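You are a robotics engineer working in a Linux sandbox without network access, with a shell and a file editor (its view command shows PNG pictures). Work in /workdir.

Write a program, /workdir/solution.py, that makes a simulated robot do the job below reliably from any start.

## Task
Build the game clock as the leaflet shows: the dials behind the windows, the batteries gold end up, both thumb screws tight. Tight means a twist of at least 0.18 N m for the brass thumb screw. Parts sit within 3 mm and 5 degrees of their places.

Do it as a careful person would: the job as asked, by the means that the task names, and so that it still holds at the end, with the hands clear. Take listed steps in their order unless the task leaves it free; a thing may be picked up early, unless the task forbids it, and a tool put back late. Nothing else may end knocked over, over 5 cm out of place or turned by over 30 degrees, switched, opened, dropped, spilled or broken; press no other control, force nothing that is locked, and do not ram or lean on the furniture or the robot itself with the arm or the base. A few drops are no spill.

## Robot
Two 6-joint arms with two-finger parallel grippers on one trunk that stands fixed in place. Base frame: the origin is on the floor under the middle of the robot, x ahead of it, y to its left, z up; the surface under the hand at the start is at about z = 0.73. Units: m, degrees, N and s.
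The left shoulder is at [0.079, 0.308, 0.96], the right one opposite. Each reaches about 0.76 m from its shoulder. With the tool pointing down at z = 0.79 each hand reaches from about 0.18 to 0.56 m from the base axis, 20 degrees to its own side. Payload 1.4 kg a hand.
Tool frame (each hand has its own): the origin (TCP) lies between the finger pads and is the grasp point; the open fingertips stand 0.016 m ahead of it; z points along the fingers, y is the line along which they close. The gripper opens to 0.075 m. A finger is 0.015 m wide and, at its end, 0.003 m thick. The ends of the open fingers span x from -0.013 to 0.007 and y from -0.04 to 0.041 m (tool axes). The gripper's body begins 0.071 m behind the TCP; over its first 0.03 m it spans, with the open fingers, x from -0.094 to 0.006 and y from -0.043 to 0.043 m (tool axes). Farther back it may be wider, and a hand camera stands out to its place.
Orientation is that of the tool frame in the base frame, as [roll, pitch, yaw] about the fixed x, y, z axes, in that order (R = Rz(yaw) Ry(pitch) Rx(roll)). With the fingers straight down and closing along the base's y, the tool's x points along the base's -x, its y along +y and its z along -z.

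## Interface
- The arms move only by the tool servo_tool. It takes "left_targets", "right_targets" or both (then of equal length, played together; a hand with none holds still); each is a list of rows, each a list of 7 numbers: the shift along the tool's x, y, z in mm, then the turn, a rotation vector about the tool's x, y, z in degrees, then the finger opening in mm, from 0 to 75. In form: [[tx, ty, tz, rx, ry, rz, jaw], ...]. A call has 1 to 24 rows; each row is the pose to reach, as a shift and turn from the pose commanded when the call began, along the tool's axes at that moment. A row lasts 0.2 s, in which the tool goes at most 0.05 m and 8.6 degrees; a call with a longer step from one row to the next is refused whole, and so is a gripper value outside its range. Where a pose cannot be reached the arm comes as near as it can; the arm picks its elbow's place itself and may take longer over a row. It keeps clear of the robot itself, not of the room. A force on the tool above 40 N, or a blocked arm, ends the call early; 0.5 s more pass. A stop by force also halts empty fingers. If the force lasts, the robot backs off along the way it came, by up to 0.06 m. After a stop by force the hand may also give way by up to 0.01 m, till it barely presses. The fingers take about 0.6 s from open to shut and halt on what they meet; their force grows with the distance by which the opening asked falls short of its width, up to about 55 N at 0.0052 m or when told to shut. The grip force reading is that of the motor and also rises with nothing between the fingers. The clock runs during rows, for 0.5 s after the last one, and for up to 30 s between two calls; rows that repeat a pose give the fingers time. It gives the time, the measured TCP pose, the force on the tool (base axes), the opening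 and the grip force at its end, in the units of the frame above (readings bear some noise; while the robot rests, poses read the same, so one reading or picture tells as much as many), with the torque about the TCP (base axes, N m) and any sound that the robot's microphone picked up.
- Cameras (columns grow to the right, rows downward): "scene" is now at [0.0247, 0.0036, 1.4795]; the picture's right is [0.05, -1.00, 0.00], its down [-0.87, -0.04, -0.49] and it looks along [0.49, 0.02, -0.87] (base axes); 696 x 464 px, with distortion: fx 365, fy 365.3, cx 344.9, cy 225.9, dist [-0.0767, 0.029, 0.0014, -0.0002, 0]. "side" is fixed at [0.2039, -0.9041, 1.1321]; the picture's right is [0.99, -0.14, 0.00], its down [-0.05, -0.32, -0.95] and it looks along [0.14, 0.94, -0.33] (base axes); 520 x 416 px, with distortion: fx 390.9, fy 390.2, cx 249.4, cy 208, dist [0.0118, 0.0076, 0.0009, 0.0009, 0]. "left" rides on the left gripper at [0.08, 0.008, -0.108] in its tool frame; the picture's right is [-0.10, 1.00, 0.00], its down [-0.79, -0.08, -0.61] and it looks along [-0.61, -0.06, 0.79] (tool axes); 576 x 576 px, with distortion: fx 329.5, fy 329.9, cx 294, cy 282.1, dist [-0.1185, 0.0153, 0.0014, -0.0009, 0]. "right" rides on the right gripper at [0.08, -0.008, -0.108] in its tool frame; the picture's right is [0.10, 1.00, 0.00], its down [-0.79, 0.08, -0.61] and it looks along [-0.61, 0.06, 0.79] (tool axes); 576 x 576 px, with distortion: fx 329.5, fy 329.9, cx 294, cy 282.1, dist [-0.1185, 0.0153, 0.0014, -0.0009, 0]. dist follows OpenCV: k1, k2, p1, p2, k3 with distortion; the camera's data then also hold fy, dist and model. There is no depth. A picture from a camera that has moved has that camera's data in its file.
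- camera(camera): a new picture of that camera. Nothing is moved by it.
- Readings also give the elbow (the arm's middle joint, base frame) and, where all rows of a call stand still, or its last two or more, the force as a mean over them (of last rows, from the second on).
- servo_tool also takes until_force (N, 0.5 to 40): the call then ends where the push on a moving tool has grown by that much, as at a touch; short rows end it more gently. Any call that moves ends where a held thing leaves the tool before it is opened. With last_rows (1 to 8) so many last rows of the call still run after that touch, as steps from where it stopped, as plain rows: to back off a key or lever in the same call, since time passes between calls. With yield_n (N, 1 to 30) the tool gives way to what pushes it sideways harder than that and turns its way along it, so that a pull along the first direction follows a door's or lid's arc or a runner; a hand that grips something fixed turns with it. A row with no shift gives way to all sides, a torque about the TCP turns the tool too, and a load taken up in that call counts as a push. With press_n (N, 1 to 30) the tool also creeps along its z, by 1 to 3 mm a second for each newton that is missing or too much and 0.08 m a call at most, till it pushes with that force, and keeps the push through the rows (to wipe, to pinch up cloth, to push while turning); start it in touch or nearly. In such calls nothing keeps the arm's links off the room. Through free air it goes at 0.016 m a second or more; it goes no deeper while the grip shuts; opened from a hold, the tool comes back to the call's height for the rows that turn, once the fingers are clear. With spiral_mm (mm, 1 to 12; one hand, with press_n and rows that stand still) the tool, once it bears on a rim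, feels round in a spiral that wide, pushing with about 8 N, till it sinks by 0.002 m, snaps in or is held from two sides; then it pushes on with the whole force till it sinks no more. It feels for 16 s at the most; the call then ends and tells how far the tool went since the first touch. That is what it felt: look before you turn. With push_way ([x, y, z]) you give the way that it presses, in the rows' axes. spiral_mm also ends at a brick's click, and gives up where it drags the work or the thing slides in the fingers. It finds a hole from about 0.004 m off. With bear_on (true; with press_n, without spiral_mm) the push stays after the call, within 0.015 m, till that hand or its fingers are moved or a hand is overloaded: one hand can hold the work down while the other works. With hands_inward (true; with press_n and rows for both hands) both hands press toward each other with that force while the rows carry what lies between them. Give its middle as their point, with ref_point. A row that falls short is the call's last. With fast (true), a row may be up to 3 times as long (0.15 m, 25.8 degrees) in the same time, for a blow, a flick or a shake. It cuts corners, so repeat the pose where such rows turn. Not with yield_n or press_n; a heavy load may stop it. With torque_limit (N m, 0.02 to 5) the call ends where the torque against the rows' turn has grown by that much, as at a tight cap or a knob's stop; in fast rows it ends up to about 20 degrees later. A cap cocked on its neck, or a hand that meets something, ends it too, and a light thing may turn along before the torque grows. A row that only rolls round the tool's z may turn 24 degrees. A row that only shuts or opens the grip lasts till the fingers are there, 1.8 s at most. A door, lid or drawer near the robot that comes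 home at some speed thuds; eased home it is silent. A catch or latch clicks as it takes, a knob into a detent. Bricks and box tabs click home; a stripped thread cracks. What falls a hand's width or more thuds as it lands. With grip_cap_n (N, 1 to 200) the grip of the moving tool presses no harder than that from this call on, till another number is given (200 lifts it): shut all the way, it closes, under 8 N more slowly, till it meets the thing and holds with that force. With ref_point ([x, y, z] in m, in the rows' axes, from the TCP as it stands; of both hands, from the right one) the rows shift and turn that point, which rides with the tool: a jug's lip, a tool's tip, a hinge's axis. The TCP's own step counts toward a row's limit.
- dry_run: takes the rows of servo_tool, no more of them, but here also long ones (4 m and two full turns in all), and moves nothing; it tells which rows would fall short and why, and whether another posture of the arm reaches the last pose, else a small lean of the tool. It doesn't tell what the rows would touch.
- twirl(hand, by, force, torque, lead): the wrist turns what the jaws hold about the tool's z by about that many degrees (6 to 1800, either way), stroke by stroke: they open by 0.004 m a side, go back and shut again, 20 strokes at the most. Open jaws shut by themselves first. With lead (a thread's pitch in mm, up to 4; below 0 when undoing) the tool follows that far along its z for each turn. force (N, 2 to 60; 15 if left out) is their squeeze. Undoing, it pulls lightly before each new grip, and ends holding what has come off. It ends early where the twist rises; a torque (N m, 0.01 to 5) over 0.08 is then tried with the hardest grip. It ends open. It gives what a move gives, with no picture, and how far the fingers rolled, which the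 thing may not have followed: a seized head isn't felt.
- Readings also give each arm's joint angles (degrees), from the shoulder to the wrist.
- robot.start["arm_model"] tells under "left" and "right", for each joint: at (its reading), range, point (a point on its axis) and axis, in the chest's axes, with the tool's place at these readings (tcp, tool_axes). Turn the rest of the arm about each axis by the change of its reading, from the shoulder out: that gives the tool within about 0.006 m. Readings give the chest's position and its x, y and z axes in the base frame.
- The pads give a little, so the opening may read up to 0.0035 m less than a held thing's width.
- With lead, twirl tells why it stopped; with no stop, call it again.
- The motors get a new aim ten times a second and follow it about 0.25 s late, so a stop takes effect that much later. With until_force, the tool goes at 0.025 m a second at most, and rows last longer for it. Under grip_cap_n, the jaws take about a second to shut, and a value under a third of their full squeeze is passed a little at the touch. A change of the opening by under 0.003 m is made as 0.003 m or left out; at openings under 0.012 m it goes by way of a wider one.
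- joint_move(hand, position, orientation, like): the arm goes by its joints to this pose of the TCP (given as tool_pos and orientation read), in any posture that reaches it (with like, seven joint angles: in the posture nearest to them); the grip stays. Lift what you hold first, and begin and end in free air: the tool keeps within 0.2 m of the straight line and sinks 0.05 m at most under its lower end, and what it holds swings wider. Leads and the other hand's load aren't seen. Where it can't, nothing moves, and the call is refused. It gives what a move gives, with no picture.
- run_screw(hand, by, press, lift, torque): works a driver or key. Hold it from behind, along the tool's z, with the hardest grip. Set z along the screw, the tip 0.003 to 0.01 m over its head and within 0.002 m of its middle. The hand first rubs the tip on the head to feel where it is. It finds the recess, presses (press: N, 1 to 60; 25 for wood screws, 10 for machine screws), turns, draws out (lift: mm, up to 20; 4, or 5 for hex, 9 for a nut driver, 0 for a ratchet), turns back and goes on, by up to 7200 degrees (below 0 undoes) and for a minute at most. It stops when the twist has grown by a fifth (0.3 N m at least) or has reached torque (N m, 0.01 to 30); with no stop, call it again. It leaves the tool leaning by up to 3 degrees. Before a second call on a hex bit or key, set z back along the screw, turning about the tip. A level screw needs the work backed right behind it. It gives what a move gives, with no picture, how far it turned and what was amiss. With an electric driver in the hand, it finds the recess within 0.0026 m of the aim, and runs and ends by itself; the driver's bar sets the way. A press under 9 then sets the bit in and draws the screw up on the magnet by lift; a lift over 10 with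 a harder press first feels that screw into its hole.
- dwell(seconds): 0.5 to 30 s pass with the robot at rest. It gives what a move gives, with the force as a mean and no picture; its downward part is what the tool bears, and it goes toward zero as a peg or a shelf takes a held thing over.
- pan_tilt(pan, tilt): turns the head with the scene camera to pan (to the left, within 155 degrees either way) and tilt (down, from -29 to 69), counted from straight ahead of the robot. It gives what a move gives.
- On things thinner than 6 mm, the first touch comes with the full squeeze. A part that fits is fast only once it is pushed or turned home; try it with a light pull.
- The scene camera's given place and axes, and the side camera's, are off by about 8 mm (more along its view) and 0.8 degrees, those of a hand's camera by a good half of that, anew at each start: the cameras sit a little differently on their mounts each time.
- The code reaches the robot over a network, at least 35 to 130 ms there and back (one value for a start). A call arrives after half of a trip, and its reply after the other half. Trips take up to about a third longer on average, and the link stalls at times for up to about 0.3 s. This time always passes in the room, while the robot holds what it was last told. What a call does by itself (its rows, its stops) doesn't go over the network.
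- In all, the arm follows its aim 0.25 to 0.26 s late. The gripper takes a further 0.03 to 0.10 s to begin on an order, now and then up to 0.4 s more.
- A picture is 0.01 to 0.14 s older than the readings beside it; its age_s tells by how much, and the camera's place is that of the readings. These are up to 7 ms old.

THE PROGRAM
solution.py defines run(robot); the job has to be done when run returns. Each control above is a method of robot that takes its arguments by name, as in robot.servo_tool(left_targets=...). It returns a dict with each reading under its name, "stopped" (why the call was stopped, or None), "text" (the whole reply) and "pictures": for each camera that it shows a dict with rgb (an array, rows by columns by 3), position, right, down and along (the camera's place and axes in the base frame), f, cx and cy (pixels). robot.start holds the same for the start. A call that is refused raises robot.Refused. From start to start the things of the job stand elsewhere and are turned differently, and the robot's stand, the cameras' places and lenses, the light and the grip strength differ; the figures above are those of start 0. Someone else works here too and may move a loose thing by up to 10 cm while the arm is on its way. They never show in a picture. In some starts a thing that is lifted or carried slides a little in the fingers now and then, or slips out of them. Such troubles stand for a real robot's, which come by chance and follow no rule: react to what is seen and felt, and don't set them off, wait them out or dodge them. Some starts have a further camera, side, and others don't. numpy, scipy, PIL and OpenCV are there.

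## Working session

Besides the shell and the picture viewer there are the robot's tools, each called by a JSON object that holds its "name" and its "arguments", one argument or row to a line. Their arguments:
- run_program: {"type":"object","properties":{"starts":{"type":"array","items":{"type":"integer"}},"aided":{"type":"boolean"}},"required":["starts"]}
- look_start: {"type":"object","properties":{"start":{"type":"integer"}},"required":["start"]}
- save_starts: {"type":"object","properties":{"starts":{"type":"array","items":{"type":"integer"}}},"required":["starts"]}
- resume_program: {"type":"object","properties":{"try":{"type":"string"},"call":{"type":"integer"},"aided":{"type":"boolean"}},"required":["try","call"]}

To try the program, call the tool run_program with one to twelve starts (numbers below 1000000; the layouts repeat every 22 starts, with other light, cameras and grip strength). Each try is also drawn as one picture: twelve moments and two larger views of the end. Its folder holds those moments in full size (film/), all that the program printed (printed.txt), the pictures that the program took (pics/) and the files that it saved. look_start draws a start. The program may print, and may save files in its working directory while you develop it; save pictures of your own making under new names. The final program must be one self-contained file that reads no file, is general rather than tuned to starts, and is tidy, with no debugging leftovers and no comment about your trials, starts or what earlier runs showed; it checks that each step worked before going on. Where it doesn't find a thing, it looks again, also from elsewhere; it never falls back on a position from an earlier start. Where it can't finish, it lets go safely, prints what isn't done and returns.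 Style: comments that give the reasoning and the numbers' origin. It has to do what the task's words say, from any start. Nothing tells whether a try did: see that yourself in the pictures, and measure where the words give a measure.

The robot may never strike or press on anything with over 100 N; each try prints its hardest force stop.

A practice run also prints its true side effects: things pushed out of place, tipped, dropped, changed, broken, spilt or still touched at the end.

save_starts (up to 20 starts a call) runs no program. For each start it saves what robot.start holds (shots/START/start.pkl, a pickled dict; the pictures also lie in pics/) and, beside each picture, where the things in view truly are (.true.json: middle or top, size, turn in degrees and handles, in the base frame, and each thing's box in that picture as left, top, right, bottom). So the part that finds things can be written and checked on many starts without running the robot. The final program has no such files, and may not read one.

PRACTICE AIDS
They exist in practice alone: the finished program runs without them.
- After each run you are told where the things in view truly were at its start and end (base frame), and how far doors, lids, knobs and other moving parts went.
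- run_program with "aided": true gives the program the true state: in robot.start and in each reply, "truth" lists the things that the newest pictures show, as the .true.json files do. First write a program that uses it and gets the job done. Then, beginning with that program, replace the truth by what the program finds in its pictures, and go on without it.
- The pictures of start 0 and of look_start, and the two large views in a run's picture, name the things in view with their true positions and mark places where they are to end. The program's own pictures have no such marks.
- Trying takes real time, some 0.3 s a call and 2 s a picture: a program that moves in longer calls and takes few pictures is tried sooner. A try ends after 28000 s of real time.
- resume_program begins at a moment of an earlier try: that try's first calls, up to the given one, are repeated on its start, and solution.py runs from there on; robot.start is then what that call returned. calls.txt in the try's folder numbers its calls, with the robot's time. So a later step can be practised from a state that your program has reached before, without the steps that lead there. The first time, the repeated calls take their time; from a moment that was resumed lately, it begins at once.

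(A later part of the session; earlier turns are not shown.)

View /workdir/v/a.png

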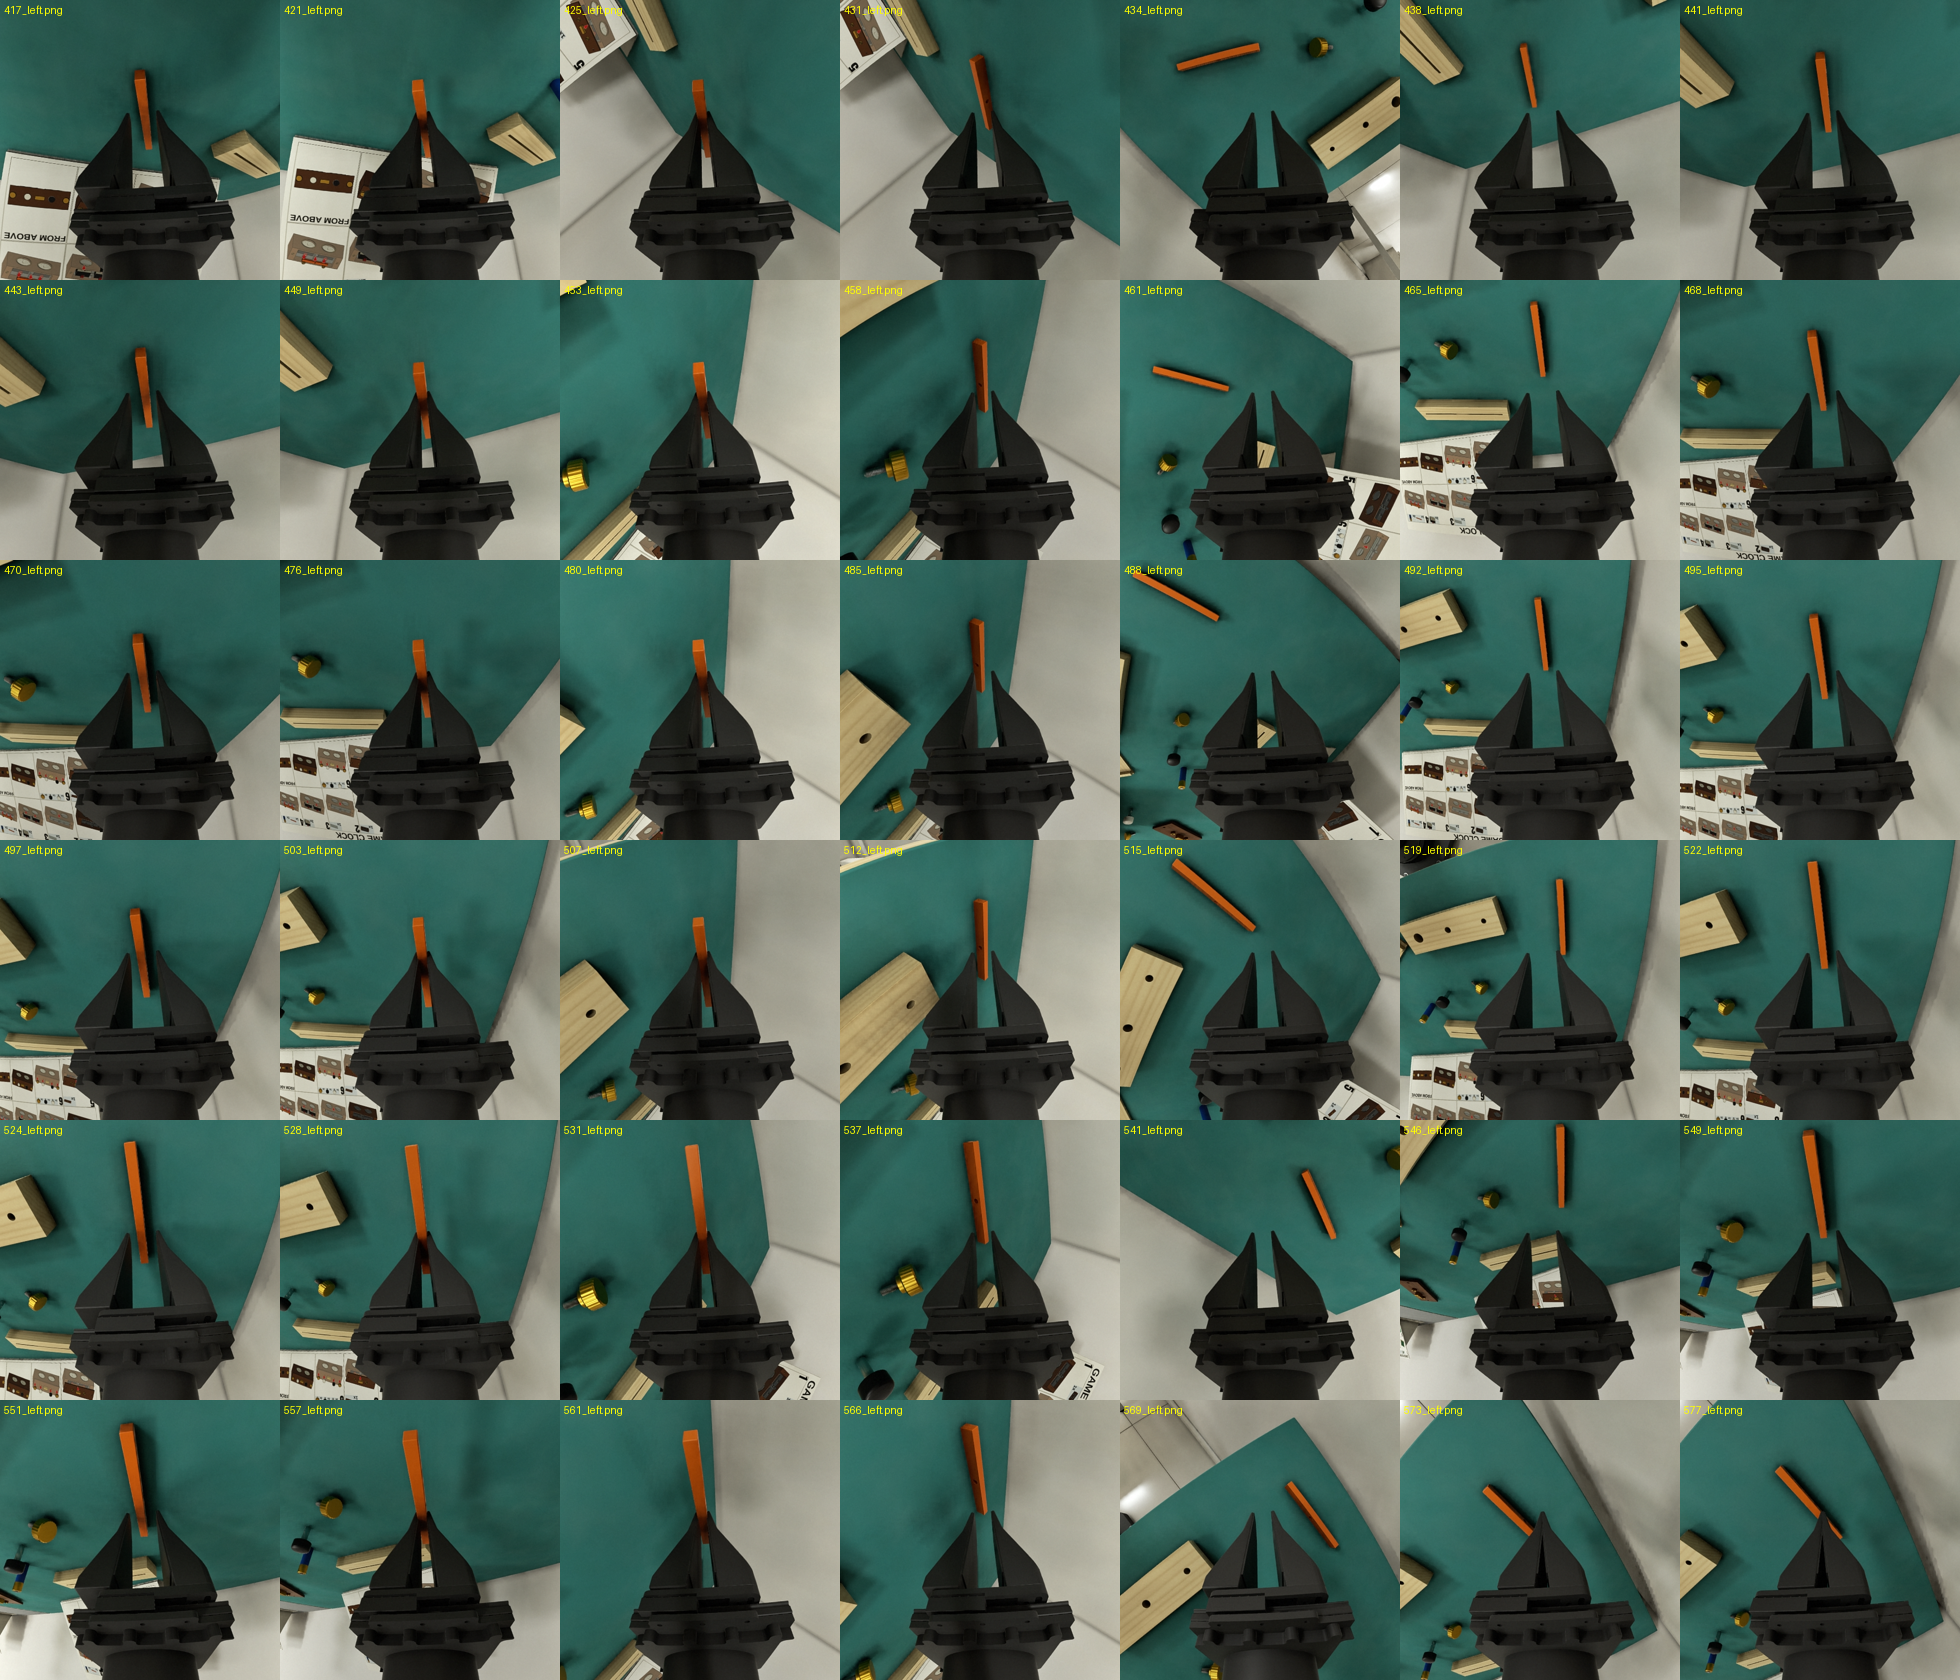

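```bash
cd /workdir; cat src/80_handling.py
```

```text
# ------------------------------------------------------------------------------- handling

# Weights in N, from how far the arm sags under them.
WEIGHTS = {"case": 7.0, "top": 1.0, "movement": 0.6, "pane": 0.5}
SWUNG = 12 * DEG  # a part that leans so much over its seat has swung round in the fingers


class Carry:
    """Carries out one Move: takes the thing up, and sets it down or into its seat."""

    def __init__(self, world, move, thing):
        self.world, self.move, self.thing, self.hand, self.arm = world, move, thing, move.hand, move.hand.arm

    def pads(self):
        return self.arm.tool() @ pose(p=PAD * Z)

    def shown(self, thing):
        return thing in self.world.things and thing.seen == self.world.pictures

    def grip(self, rise=0.0, lead=3.0):
        """The tool's pose at the thing, or above it; ahead of a rolling one by a move's time."""
        return shifted(like(self.thing.kind, self.thing.ahead(lead), self.move.start) @ self.move.approach, rise * Z)

    def approach(self):
        """Comes down on the thing in stages. Each picture shows whether it is still there, and
        the nearer ones where it is to a fraction of a millimetre."""
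        hand, thing = self.hand, self.thing
        hand.grip(self.move.opening)
        planned, sightings = self.grip(), []
        for stage in range(3):
            if stage == 0:
                high = hand.raised(self.arm.angles(self.grip(RISE)), 0.07)
                if hand.clearance(high[None])[0] < 0.01:
                    continue
                hand.travel(high)
            elif stage == 1:
                hand.travel(self.arm.angles(self.grip(RISE)))
            else:
                hand.glide(self.grip(0.012))
            belief, blocked = thing.belief, stage == 2 and self.arm.tool()[2, 3] > self.grip(0.018)[2, 3]
            if room(self.arm.q) < 8 * DEG:
                # An arm that is almost stretched may stand 6 mm from where it is read.
                thing.play = self.world.doubt(thing, spread(4, 0.5))
            hand.look()
            if blocked:
                raise Trouble(f"something is in the way above the {thing.kind}", thing)
            # The pane hardly shows edge on, but its holder does.
            sightings.append(stage > 0 and (self.shown(thing) or self.shown(thing.parent)))
            change = gap(planned, self.grip())
            say("  look", stage, self.shown(thing), thing.hidden, change, *[thing.speed] * bool(thing.speed.any()))  # DEV
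            if thing not in self.world.things or thing.belief < belief:
                raise Trouble(f"the {thing.kind} is not where it was", thing)
            if norm(change[:3]) > 8 * MM + 2 * FETCH * norm(thing.speed) or norm(change[3:]) > 8 * DEG:
                raise Trouble(f"the {thing.kind} lies otherwise than it seemed")
        if not any(sightings) and thing not in self.world.excused:
            raise Trouble(f"the {thing.kind} can't be made out from above it", thing)

    def pick(self):
        world, hand, thing, move = self.world, self.hand, self.thing, self.move
        self.approach()
        # The joints stick, so the hand lands a millimetre or two off; by much more if it meets
        # something. Across the fingers there is the most room for that.
        bias = np.zeros(6)
        for tolerance in (1.8 * MM, 2.2 * MM, 2.6 * MM, 3.2 * MM):
            hand.glide(self.grip() @ nudge(bias), 3 * MM, free=False)
            miss = gap(self.grip(lead=0.6), self.arm.tool())
            say("  miss", miss)  # DEV
            if norm(miss[:3] * (1, 0.6, 1)) < tolerance + 0.5 * norm(thing.speed):
                break
            hand.glide(self.grip(0.012))
            bias[:3] -= 0.6 * np.clip(miss[:3], -3 * MM, 3 * MM)
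        else:
            raise Trouble(f"the hand does not get down to the {thing.kind}", thing)
        hand.grip(0)
        say("  width %.1f of %.1f, %.0f N" % (self.arm.width / MM, move.width / MM, hand.reply[self.arm.name + "_grip_force"]))  # DEV
        # The pads give by up to 3.5 mm.
        if not max(move.width - 4 * MM, move.width / 3) < self.arm.width < move.width + 2.5 * MM:
            hand.grip(move.opening)
            world.unsettle(thing, spread((3, 3, 0.1), (0.1, 0.1, 5)))
            raise Trouble(f"the fingers did not close on the {thing.kind} as they should", thing)
        # The pads centre the thing and turn it flat to them; along them it stays as it was.
        pads, ideal = self.pads(), self.arm.tool() @ inv(move.tool)
        stood = like(thing.kind, thing.pose(), move.start)
        off = gap(pads, stood @ move.approach @ inv(move.tool) @ inv(ideal) @ pads) * (1, 0, 1, 0, 1, 0)
        held = pads @ nudge(off) @ inv(pads) @ ideal
        if thing.kind == "pane" and thing.parent:
            world.sought.discard("pane")
            world.reset(thing.parent, held @ inv(stood) @ thing.parent.pose(), spread((3, 3, 0.2), (0.2, 0.2, 3)))
        hand.span, hand.balks, hand.snags, thing.belief, thing.jarred = self.arm.width, 0, 0, 4, True
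        hand.gripped = inv(self.arm.tool()) @ held
        self.as_gripped()
        self.weigh(sum(WEIGHTS.get(t.kind, 0.2) for t in [thing] + world.children(thing)))
        hand.glide(shifted(self.arm.tool(), RISE * Z), 4 * MM)
        self.check_hold()

    def as_gripped(self):
        """Takes the thing to sit as it was gripped. The pane's wide faces let it turn only half as
        much as other things; and edge on, no picture tells how it has slid between them."""
        world, thing, pane = self.world, self.thing, self.thing.kind == "pane"
        doubt = spread((1, 0.3, 1), np.array([0.7, 1.5, 0.7]) / (1 + pane))
        world.reset(thing, self.arm.tool() @ self.hand.gripped, doubt, self.arm, self.pads())
        if not pane:
            thing.play = world.doubt(thing, spread((3, 0.1, 3), (0.3, 7, 0.3)), self.pads())

    def weigh(self, load):
        """The links bend unseen under a load, by about 0.4 degrees under the case."""
        self.world.moved(self.arm, abs(load - self.hand.load) * 8 * DEG)
        self.hand.load = load

    def check_hold(self):
        """Looks at the thing in the fingers, where it may have slid. Tells whether it showed."""
        thing = self.thing
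        before = thing.local  # DEV
        if self.hand.lost_hold():
            raise Trouble(f"the {thing.kind} slipped out of the fingers")
        if thing.kind == "pane":
            # It shows only edge on, and the errors of such pictures would add up.
            self.as_gripped()
        self.world.unsettle(thing, spread((0.4, 0.03, 0.4), (0.05, 0.5, 0.05)), self.pads())
        self.hand.look()
        thing.jarred &= not self.shown(thing)
        say("  hold", self.shown(thing), thing.hidden, "case", self.shown(self.world.case), gap(self.hand.gripped if thing.kind == "pane" else before, thing.local))  # DEV
        return self.shown(thing)

    def aim(self, T):
        """The tool's pose that brings the thing to pose T."""
        return T @ inv(like(self.thing.kind, self.thing.local, inv(self.move.tool)))

    def let_go(self, parent, rise):
        hand = self.hand
        self.weigh(0)
        self.world.attach(self.thing, parent)
        hand.grip(self.move.width + NARROW)
        # A finger that lies under the thing has to be drawn out lengthwise.
        tool = self.arm.tool()
        away = shifted(tool, rise * (Z if workable(tool) else -tool[:3, 2]))
        try:
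            hand.glide(away, 4 * MM, free=False)
        except Stopped:
            # The robot also stops where a finger that still brushed the thing comes off it.
            hand.glide(away, 4 * MM, free=False)

    def put(self):
        """Sets the thing down on the table, and opens only when the table bears it."""
        world, hand, thing, goal = self.world, self.hand, self.thing, self.move.goal
        hand.travel(self.arm.angles(self.aim(shifted(goal, RISE * Z))))
        self.check_hold()
        others = world.obstacles()
        if nearest(apply(goal, thing.shape.body)[None], np.zeros(len(thing.shape.body)), others, 0.01)[0] < 2 * MM:
            raise Trouble(f"the place for the {thing.kind} is no longer free")
        hand.glide(self.aim(shifted(goal, 0.01 * Z)))
        hand.glide(self.aim(shifted(goal, -3 * MM * Z)), 2 * MM, free=False)
        if hand.load > 1:
            self.weigh(0)
            hand.glide(self.aim(shifted(goal, -3 * MM * Z)), free=False)
        say("  down", gap(self.aim(goal), self.arm.tool()))  # DEV
        # If it is held up time and again, it is on the table after all, but not as it seems to be.
        high = thing.pose()[2, 3] > goal[2, 3] + 7 * MM
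        hand.snags += high
        if high and hand.snags < 3:
            raise Trouble(f"something is under the {thing.kind}")
        self.let_go(None, RISE)
        world.reset(thing, goal, spread((3, 3, 0.2), (0.3, 0.3, 4)))
        thing.failures.clear()
        if thing is not world.case and (high or thing.belief < 3 or not workable(self.arm.tool())):
            world.forget(thing)
        hand.look()
        say("  put", self.shown(thing), gap(goal, thing.pose()))  # DEV

    def sweep(self, poses):
        """Leads the thing down into the first of these poses, through the others, and up again.
        It bears down with 1 N, or it would ride up on what it drags."""
        hand = self.hand
        hand.travel(self.arm.angles(self.aim(shifted(poses[0], RISE * Z))))
        self.check_hold()
        hand.glide(self.aim(poses[0]), 3 * MM, free=False)
        load, hand.load, self.thing.jarred = hand.load, -1, True
        try:
            for T in poses:
                hand.glide(self.aim(T), 3 * MM, free=False)
                say("  swept", (self.arm.tool() - self.aim(T))[:3, 3] / MM)  # DEV
        finally:
            hand.load = load
        hand.glide(self.aim(shifted(poses[-1], RISE * Z)), free=False)

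    def insert(self, seat):
        """Puts the thing into its seat, and lets go once it is in."""
        world, hand, thing, case = self.world, self.hand, self.thing, self.world.case
        local, drop = seat.poses[self.move.end], seat.drop[self.move.end, self.move.grip]

        def aim(height, aside=np.zeros(3)):
            return self.aim(case.pose() @ shifted(local @ pose(about(Z, aside[2])), (*aside[:2], height)))

        # The pane may hang lower than it seems to, so it comes in as high as the arm allows.
        spares = (20 * MM, 14 * MM, 8 * MM, 0) if seat.kind == "pane" else (8 * MM, 0)
        hover = seat.over + next((s for s in spares if room(self.arm.angles(aim(seat.over + s))) > 3 * DEG), 0)
        found, planned = case.seen >= world.pictures - 1, aim(0)
        for stage in range(2):
            if stage:
                hand.glide(aim(seat.mouth + 5 * MM))
            else:
                hand.travel(self.arm.angles(aim(hover)))
            belief = case.belief
            self.check_hold()
            found = self.shown(case) or not stage and self.peek(aim(hover + 7 * MM)) or found
            # A poor fit in plain view is a warning; if it comes back, it is the light's doing.
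            misfits = not self.shown(case) and not case.hidden
            if case.belief < belief or stage and (misfits or not found) and case not in world.excused:
                raise Trouble("the case is not where it was", case)
            change = gap(planned, aim(0))
            if norm(change[:3]) > 15 * MM or norm(change[3:]) > 8 * DEG:
                raise Trouble(f"the case has moved, or the {thing.kind} in the fingers")
            if not stage and norm(seat.misfit(case, thing)[:2]) > 3 * MM:
                hand.travel(self.arm.angles(aim(hover if seat.kind == "pane" else seat.over)))
        if thing.belief < 3:
            hand.balks += 1
            raise Trouble(f"the {thing.kind} does not look right in the fingers")
        felt = self.thread(seat, local) if seat.kind == "pane" else np.zeros(3)
        if felt is None or not (self.peck(seat, aim, drop, felt) and self.check_depth(seat)):
            height = seat.misfit(case, thing)[2]
            hand.glide(shifted(self.arm.tool(), max(hover - height, 0.01) * Z), free=False)
            raise Trouble(f"the {thing.kind} does not go in", case)
        seat.entered = True
        self.let_go(case, seat.over - drop)
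        seat.fill(world, thing)

    def thread(self, seat, local):
        """Brings the pane into the case's mouth, which is only 2 mm longer, and up to the front wall.

        The corner nearer to the fingers dips in first, well clear of the walls, and slides along to
        the end wall; then the other follows. Returns how far off the walls were felt to be, or
        None if the pane is outside the front wall, which is 6 mm thick.
        """
        case, felt = self.world.case, np.zeros(3)
        side = np.sign((inv(case.pose()) @ self.pads())[0, 3])
        corner = shifted(seat.local, side * self.thing.shape.high[0] * X)

        def aim(along, back, depth, tilt):
            tilted = corner @ pose(about(Y, side * tilt * DEG)) @ inv(corner) @ local
            return self.aim(case.pose() @ shifted(tilted, np.array([side * along, back, -depth]) * MM + seat.mouth * Z))

        # The post between the movements ends 12 mm down. Each wall is aimed past by about 3 mm.
        # A failure hints that the pane has slid in the fingers, so the moves are wider after one.
        tilt, wide = ((3, 4), (5, 5), (7, 6))[self.hand.balks % 3]
        stages = np.array([aim(-wide, 3.5, -5, tilt), aim(-wide, 3.5, wide + 1, tilt), aim(wide, 3.5, wide + 1, tilt),
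                           aim(wide, 3.5, wide + 2, 0), aim(2, -3.5, wide + 2, 0)])
        if room(self.arm.angles(stages)).min() > 0:
            for stage in stages:
                self.hand.glide(stage, 2.5 * MM, free=False)
                say("  thread", seat.misfit(case, self.thing))  # DEV
                if seat.misfit(case, self.thing)[1] < -6.5 * MM:
                    return None
            felt[:2] = np.clip(seat.misfit(case, self.thing)[:2] - (side * MM / 2, 0), -3 * MM, 3 * MM)
        return felt

    def check_depth(self, seat):
        """The hand also gets down if the thing slides or swings in it, or goes down beside the case."""
        self.check_hold()
        off = seat.misfit(self.world.case, self.thing)
        say("  depth", off)  # DEV
        return norm(off[:2]) < 5.5 * MM and off[2] < seat.inside + 2 * MM and norm(off[3:]) < SWUNG

    def peek(self, hover):
        """Looks past a thing that hides the case, from one side or the other. Tells if it showed."""
        case = self.world.case
        asides = self.arm.angles(shifted(hover, np.outer((0.07, -0.07, 0.11, -0.11), case.pose()[:3, 1])))
        clear = self.hand.clearance(asides, carried=self.hand.burden()) > 5 * MM
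        for q in asides[clear & (room(asides) > 6 * DEG)][:3]:
            if self.hand.route(self.arm.q, q, self.hand.burden()):
                self.hand.travel(q)
                self.check_hold()
                if self.shown(case):
                    return True
        return False

    def peck(self, seat, aim, drop, felt):
        """Works the thing down to the height at which it may be let go. Tells if it got there.

        Each stroke aims 8 mm past where the thing was held up, which presses with about 3 N.
        If it does not get on, it is lifted and tried again: where it landed tells how to aim
        better, and after a few tries the aim wanders outward, in case the pictures misled.
        """
        hand, level, stalls, way, reach = self.hand, seat.mouth, 0, [], 8 * MM
        if (height := seat.misfit(self.world.case, self.thing)[2]) < level - 3.5 * MM:
            level, reach = height, 16 * MM
        # The pane is kept leaning on the front wall. Many strokes would swing it in the fingers.
        bias, patience = (felt - 1.5 * MM * Y, 14) if seat.kind == "pane" else (felt.copy(), 38)
        # A round part may lean along the pads, which is also the way that the camera judges worst.
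        along = np.cross((inv(self.world.case.pose()) @ self.arm.tool())[:3, 1], Z)
        stretch = np.eye(3) + np.outer(along, along) * 0.5 * (1 + hand.balks) * (seat.kind in ROUND)
        while patience:
            # Steps of the golden angle fill a disc evenly.
            wander = max(stalls - 3, 0) ** 0.5 * stretch @ np.array(
                [0.5 * MM * np.cos(2.4 * stalls), 0.5 * MM * np.sin(2.4 * stalls), 0.15 * DEG * np.sin(stalls)])
            start = aim(level + 4 * MM, wander + bias) if stalls else self.arm.tool()
            way.append(hand.straight(start, aim(max(level - reach, drop - 3 * MM), wander + bias), 2.5 * MM))
            hand.follow(np.vstack(way), free=False)
            now, self.thing.jarred = seat.misfit(self.world.case, self.thing), True
            say("  peck", patience, "mouth %.1f drop %.1f" % (seat.mouth / MM, drop / MM), now)  # DEV
            if hand.lost_hold():
                break
            if now[2] < drop + 1.5 * MM or stalls >= 2 and now[2] < seat.inside:
                return True
            if now[2] < level - 3.5 * MM:
                # It has gone in, so this is where the opening is.
                way, reach, level, stalls = [], 16 * MM, now[2], 0
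                bias[:2] += wander[:2]
                continue
            bias[:2] -= 0.4 * np.clip((now[:3] - wander - felt)[:2], -3 * MM, 3 * MM)
            if norm(bias - felt) > 9 * MM:
                # It is caught from the side, and more of this would drag the case along.
                break
            self.world.unsettle(self.world.case, spread((0.3, 0.3, 0), (0, 0, 0.15)))
            if stalls % 4 == 1 or stalls and now[2] < level - 1.5 * MM:
                self.check_hold()
                now = seat.misfit(self.world.case, self.thing)
                if norm(now[3:]) > SWUNG:
                    break
            way, reach, level, stalls, patience = [], 8 * MM, now[2], stalls + 1, patience - 1
            way.append(hand.straight(self.arm.tool(), shifted(self.arm.tool(), 5 * MM * Z)))
        return False


class Twirl:
    """Runs a thumb screw down with the fingers, stroke by stroke, and tightens it."""
    PITCH, TRAVEL = 1.0 * MM, 6.3 * MM  # from where it stands on its thread, to the top's face
    NEEDED, SCATTER = 0.18, 0.04  # N m: the task's twist, and how far a reading may be off

    def __init__(self, world, seat, hand, tool, poses):
        self.world, self.seat, self.screw, self.hand, self.arm = world, seat, seat.thing, hand, hand.arm
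        # 2 mm deeper than a pinch, so that the pads cover the whole rim.
        self.tool, self.first, self.span = shifted(tool, -2 * MM * Z), poses[0, :3, :3], (len(poses) - 1) * 15 * DEG
        self.opening = 23.6 * MM + STROKE_GAP
        self.hold = np.eye(4)  # where the fingers took hold, against where they should have
        self.idle = [0.07]  # torques read while the screw ran freely: mostly the wrist's own friction

    def aim(self, angle, rise=0.0):
        """The tool's pose so far into a stroke. The screw turns clockwise, seen from above."""
        foot = (*self.seat.local[:2, 3], self.screw.local[2, 3] + rise)
        return self.world.case.pose() @ pose(about(Z, -np.asarray(angle)) @ self.first, foot) @ self.tool

    def roll(self, start, end, **options):
        """Rolls about the screw: shut, as the fingers took hold, and 1 mm down; open, as is best."""
        angles = np.linspace(start, end, int(abs(end - start) / (7.2 * DEG)) + 2)[1:]
        tools = self.aim(angles) if self.hand.jaw else self.aim(angles, -MM) @ self.hold
        self.hand.follow(self.arm.angles(tools), free=len(angles) > 3, **options)
        return self.hand.reply[self.arm.name + "_ft_torque"][2]

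    def look(self):
        """The wrist has to circle the screw, which may drag the case along by some millimetres."""
        world, case = self.world, self.world.case
        before, belief = case.pose(), case.belief
        world.unsettle(case, spread((1.5, 1.5, 0), (0, 0, 0.8)))
        world.unsettle(self.screw, spread((0, 0, 0.3), 0))
        self.hand.look()
        say("  screw", self.screw.seen == world.pictures, case.seen == world.pictures, self.seat.misfit(case, self.screw), gap(before, case.pose())[[0, 1, 5]].round(4) * 1000, gap(self.aim(0), self.arm.tool()))  # DEV
        if case.belief < belief or norm(gap(before, case.pose())[:3]) > 0.015:
            raise Trouble("the case is not where it was", case)

    def take_hold(self):
        if norm(gap(self.aim(0), self.arm.tool())[:3]) > 3 * MM:
            self.hand.glide(self.aim(0), 3 * MM, free=False)
        self.hand.grip(0)
        if self.arm.width < 19 * MM:
            raise Trouble("the fingers missed a screw's head", self.screw)
        self.hold, self.screw.belief = inv(self.aim(0)) @ self.arm.tool(), 4

    def firm_up(self):
        """Turns on in steps of 3 degrees. Returns the twist that was surely reached, and the turn.

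        From about 0.2 N m on the case would turn with the screw, so the hand bears down with 6 N.
        """
        twists, sure, self.hand.load = [0] * 4, 0, -6
        try:
            for angle in np.arange(3 * DEG, min(self.span, 30 * DEG), 3 * DEG):
                twists.append(self.roll(angle - 3 * DEG, angle) - np.median(self.idle))
                sure = max(sure, min(twists[-2:]) - self.SCATTER, np.mean(twists[-5:]) - self.SCATTER / 2)
                if sure > self.NEEDED + 0.03:
                    break
        finally:
            self.hand.load = 0
        say("  twists " + " ".join("%.2f" % t for t in twists[4:]), "idle %.2f" % np.median(self.idle), gap(self.aim(angle), self.arm.tool()))  # DEV
        self.roll(angle, angle)
        self.world.unsettle(self.world.case, spread(0, (0, 0, angle / DEG / 5)), self.screw.pose())
        return sure, angle

    def run(self):
        """Tells whether the screw met any resistance."""
        hand, seat, screw = self.hand, self.seat, self.screw
        hand.grip(self.opening)
        hand.travel(self.arm.angles(self.aim(0, 0.025)))
        self.look()
        hand.glide(self.aim(0, 0.012))
        self.look()
        lowest, turned, firm = seat.local[2, 3] - self.TRAVEL, 0, 0
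        # Half as many turns again as it takes.
        while turned < 1.5 * 2 * np.pi * self.TRAVEL / self.PITCH and firm < 4:
            self.take_hold()
            if firm:
                twist, angle = self.firm_up()
                seat.twist = max(seat.twist, twist)
                firm = 4 if twist > self.NEEDED else firm + 1 if twist > 0.07 else 0
            else:
                try:
                    torque, angle = self.roll(0, self.span, torque_limit=0.2), self.span
                    firm = int(torque > np.median(self.idle) + 0.12)
                    self.idle += [torque] * (not firm)
                except Stopped:
                    firm, angle = 1, norm(gap(self.aim(0), self.arm.tool())[3:])
            screw.local[2, 3] = max(screw.local[2, 3] - self.PITCH * angle / (2 * np.pi), lowest)
            hand.grip(self.opening)
            turned += angle
            if firm < 4:
                self.roll(angle, 0)
                self.look()
        say("  turned %.0f" % (turned / DEG))  # DEV
        hand.glide(shifted(self.arm.tool(), 0.025 * Z), 4 * MM, free=False)
        self.look()
        if 0.07 < seat.twist < self.NEEDED:
            raise Trouble("a screw does not get tight", screw)
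        return seat.twist > 0.07
```

```bash
cd /workdir; cat src/70_grips.py; grep -n "RESTING" -A14 src/35_parts.py | head -80
```

```text
# ------------------------------------------------------------------------ grips and seats

# Where each kind may be pinched: a point on it (mm), the line of closing, the width there (mm)
# and what speaks against that place. The later ones serve when a part has fallen over.
ROUGH = 5  # such a pinch only serves to fetch a part from a tight corner, or off its head
PINCHES = {
    "case": [((0, 0, 86), X, 12, 0)] + [((0, y, z), Y, 6, z - 96) for y in (-33, 33) for z in (97, 99.5)],
    "pane": [((x, 0, 79), Y, 3, abs(x) / 100) for x in (-74, -40, 0, 40, 74)],
    "movement": [((0, 10, 70.5), X, 13.8, 0), ((0, 10, 70.5), Y, 9.8, 0.3), ((0, 0, 54), Y, 29.6, 1),
                 ((-22, 0, 54), Y, 29.6, 1), ((22, 0, 54), Y, 29.6, 1), ((0, 0, 32), X, 64, 2)],
    "battery": [((0, 0, 44), Y, 13.6, 0), ((0, 0, 25), Y, 13.6, 1)],
    "rocker": [((x, 0, z), line, width, abs(x) / 60) for x in (-36, -18, 18, 36)
               for z, line, width in ((5, Y, 12.2), (4, Z, 8))],
    "top": [((0, 0, 19), Y, 13, 0), ((0, 0, 19), X, 34, 0.3)] + both(lambda s: [((s * 43, 0, 23), X, 16.2, ROUGH)]),
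    "plunger": [((0, 0, 34), Y, 23.8, 0), ((0, -10, 32.7), Z, 11.5, ROUGH), ((0, 0, 17), Y, 7.2, ROUGH)],
    "screw": [((0, 0, 26), Y, 23.6, 0), ((0, -12, 26), Z, 10, ROUGH), ((0, 0, 9), Y, 4.8, ROUGH)],
}
PINCHES["black plunger"] = PINCHES["white plunger"] = PINCHES.pop("plunger")
PAD = 12 * MM  # the point of the tool's z, 4 mm behind the fingertips, that goes to a pinch
EYE = np.array([0.08, 0, -0.108])  # about where a hand's camera sits, in the tool frame
# How the fingers may lean at a pinch; 55 degrees is as far as the camera stays off the table.
TILTS = np.r_[np.arange(-18, 18) * 10, -55, 55] * DEG
WIDE, NARROW = 16 * MM, 7 * MM  # how much wider than the part the fingers come and leave


class Grips:
    """All grips of a kind: the tool's pose on the part, the width, and a cost; and the pose and
    the opening with which the tool comes to it.

    The pane often stands too far out for fingers that are square to it. Fingers that come
    askew turn it, with its light holder, as they shut; 30 degrees would be out of place.
    """

    def __init__(self, kind):
        rows = []
        skews = np.array([0, -11, 11, -22, 22] if kind == "pane" else [0]) * DEG
        for point, line, width, cost in PINCHES[kind]:
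            point, width = np.array(point) * MM, width * MM
            # The fingers may stay a little short; but a bush is so low that they would squeeze it out.
            backs = np.array([-2.5] if (kind, cost) == ("top", ROUGH) else [0, 2.5]) * MM
            # A round part looks the same from the other side, so one side will do for it.
            for y in (line,) if kind in ROUND and line is Y else (line, -line):
                z = -Z if line is not Z else Y
                for tilt, back, skew in grid(TILTS, backs, skews):
                    T = pose(np.c_[np.cross(y, z), y, z] @ about(Y, tilt)) @ pose(p=-(PAD + back) * Z)
                    rows.append((shifted(T, point), width, cost + back / (5 * MM) + abs(skew) / (7 * DEG),
                                 pose(about(Z, skew), point) @ T, width + WIDE + 0.04 * abs(skew)))
        tool, width, cost, approach, opening = map(np.array, zip(*rows))
        free = np.min([nearest(apply(T, hand_points(w)), HAND_RADII, [(SHAPES[kind], np.eye(4))], 2 * MM)
                       for T, w in ((tool, width + NARROW), (approach, opening))], 0) > MM
        if kind in ROUND:
            # The camera should see how it leans in the fingers.
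            cost += 1.5 * (angle_between(tool[:, :3, :3] @ (EYE - PAD * Z), Z) < END_ON)
        self.tool, self.width, self.cost, self.approach, self.opening = (
            a[free] for a in (tool, width, cost, approach, opening))


def workable(tools):
    """Grips that can come and go straight up: closing about level, fingers not level."""
    return (np.abs(tools[..., 2, 1]) < 0.48) & (tools[..., 2, 2] < -0.3)


class Seat:
    """A part's place in the case, and heights of its foot on the way there (mm): inside, where
    it can only slide on down; mouth, where it meets the tight opening; over, clear of all."""

    def __init__(self, kind, x, y, z, inside, mouth, over):
        self.kind, self.local, self.thing = kind, pose(p=np.array([x, y, z]) * MM), None
        self.inside, self.mouth, self.over = ((height - z) * MM for height in (inside, mouth, over))
        self.poses = alike(kind, self.local)
        self.drop = self.cost = None
        self.failures = []  # the moves to it that went wrong
        self.deep = self.mouth > 0.025  # little shows of the part in it
        self.entered = False  # a part has been let go in it, or has slipped out right above it
        self.twist = 0.0  # of a screw, as measured (N m)

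    def misfit(self, case, thing):
        """How far a thing is from this seat: shift and turn in the case's axes."""
        return gap(self.local, like(self.kind, inv(case.pose()) @ thing.pose(), self.local))

    def holds(self, case, thing):
        """Whether a thing is seen to sit here. Pictures are good to about 3 mm, and a thing that
        is held up stands too high or leans. Little shows of one that sits deep."""
        off = self.misfit(case, thing) / max(self.mouth / 0.025, 1)
        return thing.belief > 0 and norm(off[:2]) < 5 * MM and off[2] < 4 * MM and norm(off[3:]) < 5 * DEG

    def under(self, case, thing):
        """Whether a thing would fall into it."""
        off = self.misfit(case, thing)
        return thing.kind == self.kind and norm(off[:2]) < 8 * MM and off[2] < self.over + 0.015

    def fill(self, world, thing):
        """Takes a thing as sitting here, until a picture shows it otherwise."""
        world.reset(thing, world.case.pose() @ self.local, spread((0.5, 0.5, 1), 0.7), world.case)
        thing.play, thing.belief, self.thing = world.doubt(thing, spread((3, 3, 5), 5)), 2, thing

    def prepare(self, grips, scene):
        """How far above the seat each grip has to let go, so that the fingers clear the scene."""
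        tools = self.poses[:, None] @ grips.tool
        widths = np.broadcast_to(grips.width + NARROW, tools.shape[:2])
        self.drop = np.full(tools.shape[:2], np.inf)
        left = workable(tools) & (np.abs(tools[..., 2, 1]) < 0.01) & (grips.cost < ROUGH)
        for drop in np.linspace(0, self.inside, int(self.inside / (3 * MM)) + 2):
            points = apply(shifted(tools[left], drop * Z), hand_points(widths[left]))
            free = nearest(points, HAND_RADII, scene, 3 * MM) > 2 * MM
            self.drop[left] = np.where(free, drop, np.inf)
            left[left] = ~free
        self.cost = self.drop / 0.03 + (angle_between(tools[..., :3, 2], -Z) / (45 * DEG)) ** 2


def seats(grips):
    """The leaflet's steps 2 to 6. Seen from the windows, -x is on the left."""
    steps = [Seat("pane", 0, -28, 12, 50, 104, 112),
             *both(lambda s: [Seat("movement", s * 43, -10, 16, 40, 74, 112)]),
             Seat("rocker", 0, 0, 92, 97.5, 102, 112),
             *both(lambda s: [Seat("battery", s * 43, 19.3, 46, 67, 74, 112)]),
             Seat("top", 0, 0, 98, 101, 104, 116),
             Seat("black plunger", -43, 0, 100, 108, 118.7, 134),
             Seat("white plunger", 43, 0, 100, 108, 118.7, 134),
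             *both(lambda s: [Seat("screw", s * 95, 0, 101.5, 105, 110.4, 122)])]
    for i, seat in enumerate(steps):
        seat.prepare(grips[seat.kind], [(SHAPES["case"], np.eye(4))] + [(SHAPES[s.kind], s.local) for s in steps[:i]])
    return steps
112:RESTING = {kind: [resting(kind, lie) for lie in LIES.get(kind, [(0, 0)])] for kind in SHAPES}
113-
114-# The least and the most that a blob of such a colour covers (square mm).
115-SIZES = {"wood": (3000, 90000), "pine": (1200, 50000), "red": (40, 900), "orange": (300, 4000),
116-         "blue": (30, 1800), "brass": (120, 1600), "white": (180, 1800), "dark": (180, 1800)}
```

```bash
cd /workdir; grep -E "^ *rocker (left|right) cost" runs/0[45]*/log.txt | grep None | cut -c1-150 | head -70; cat dev/runner.py
```

```text
runs/044_start182/log.txt:rocker left cost 5.5 None tilt 0/0 skew 0 t 373.5
runs/044_start186/log.txt:rocker left cost 5.5 None tilt 0/0 skew 0 t 108.0
runs/044_start187/log.txt:rocker left cost 3.5 None tilt 0/50 skew 0 t 425.1
runs/044_start187/log.txt:rocker left cost 3.5 None tilt 0/50 skew 0 t 508.2
runs/044_start188/log.txt:rocker left cost 5.5 None tilt 0/0 skew 0 t 131.2
runs/045_start115/log.txt:rocker left cost 5.5 None tilt 0/0 skew 0 t 100.0
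runs/045_start181/log.txt:rocker left cost 5.6 None tilt 0/0 skew 0 t 112.8
runs/048_start196/log.txt:rocker right cost 5.8 None tilt 0/0 skew 0 t 394.5
runs/048_start203/log.txt:rocker left cost 5.7 None tilt 0/0 skew 0 t 140.9
runs/048_start204/log.txt:rocker left cost 5.5 None tilt 0/0 skew 0 t 250.8
runs/048_start205/log.txt:rocker left cost 7.0 None tilt 26/30 skew 0 t 463.2
runs/052_start19/log.txt:rocker left cost 6.7 None tilt 80/30 skew 0 t 233.7
runs/052_start19/log.txt:rocker left cost 6.5 None tilt 80/10 skew 0 t 580.2
runs/052_start41/log.txt:rocker left cost 6.5 None tilt 80/20 skew 0 t 300.2
runs/052_start41/log.txt:rocker left cost 6.4 None tilt 81/10 skew 0 t 390.3
runs/052_start41/log.txt:rocker left cost 6.6 None tilt 81/10 skew 0 t 627.3
runs/052_start63/log.txt:rocker left cost 6.7 None tilt 80/30 skew 0 t 304.5
runs/052_start63/log.txt:rocker left cost 6.0 None tilt 81/10 skew 0 t 394.7
runs/052_start63/log.txt:rocker left cost 6.2 None tilt 80/10 skew 0 t 799.2
runs/053_start208/log.txt:rocker left cost 5.5 None tilt 0/0 skew 0 t 106.0
runs/053_start209/log.txt:rocker left cost 4.4 None tilt 11/51 skew 0 t 586.5
runs/053_start209/log.txt:rocker left cost 3.6 None tilt 0/50 skew 0 t 629.5
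runs/053_start216/log.txt:rocker left cost 5.5 None tilt 0/0 skew 0 t 123.0
runs/053_start217/log.txt:rocker right cost 7.7 None tilt 5/0 skew 0 t 92.7
runs/053_start217/log.txt:rocker left cost 6.7 None tilt 80/30 skew 0 t 290.4
runs/053_start217/log.txt:rocker left cost 6.4 None tilt 80/10 skew 0 t 584.9
runs/054_start225/log.txt:rocker left cost 5.6 None tilt 0/0 skew 0 t 95.8
runs/057_start230/log.txt:rocker left cost 5.5 None tilt 0/0 skew 0 t 114.9
runs/057_start231/log.txt:rocker left cost 3.9 None tilt 6/50 skew 0 t 499.8
runs/057_start234/log.txt:rocker left cost 5.5 None tilt 0/0 skew 0 t 115.2
runs/057_start239/log.txt:rocker left cost 6.7 None tilt 80/30 skew 0 t 263.5
runs/057_start239/log.txt:rocker left cost 6.0 None tilt 80/10 skew 0 t 551.8
runs/057_start240/log.txt:rocker right cost 6.4 None tilt 0/0 skew 0 t 386.0
import os; os.environ['OMP_NUM_THREADS']='1'; os.environ['OPENBLAS_NUM_THREADS']='1'
import sys; sys.path.insert(0,'/workdir/dev')
from rig import *
def run(robot): whole(robot)
```

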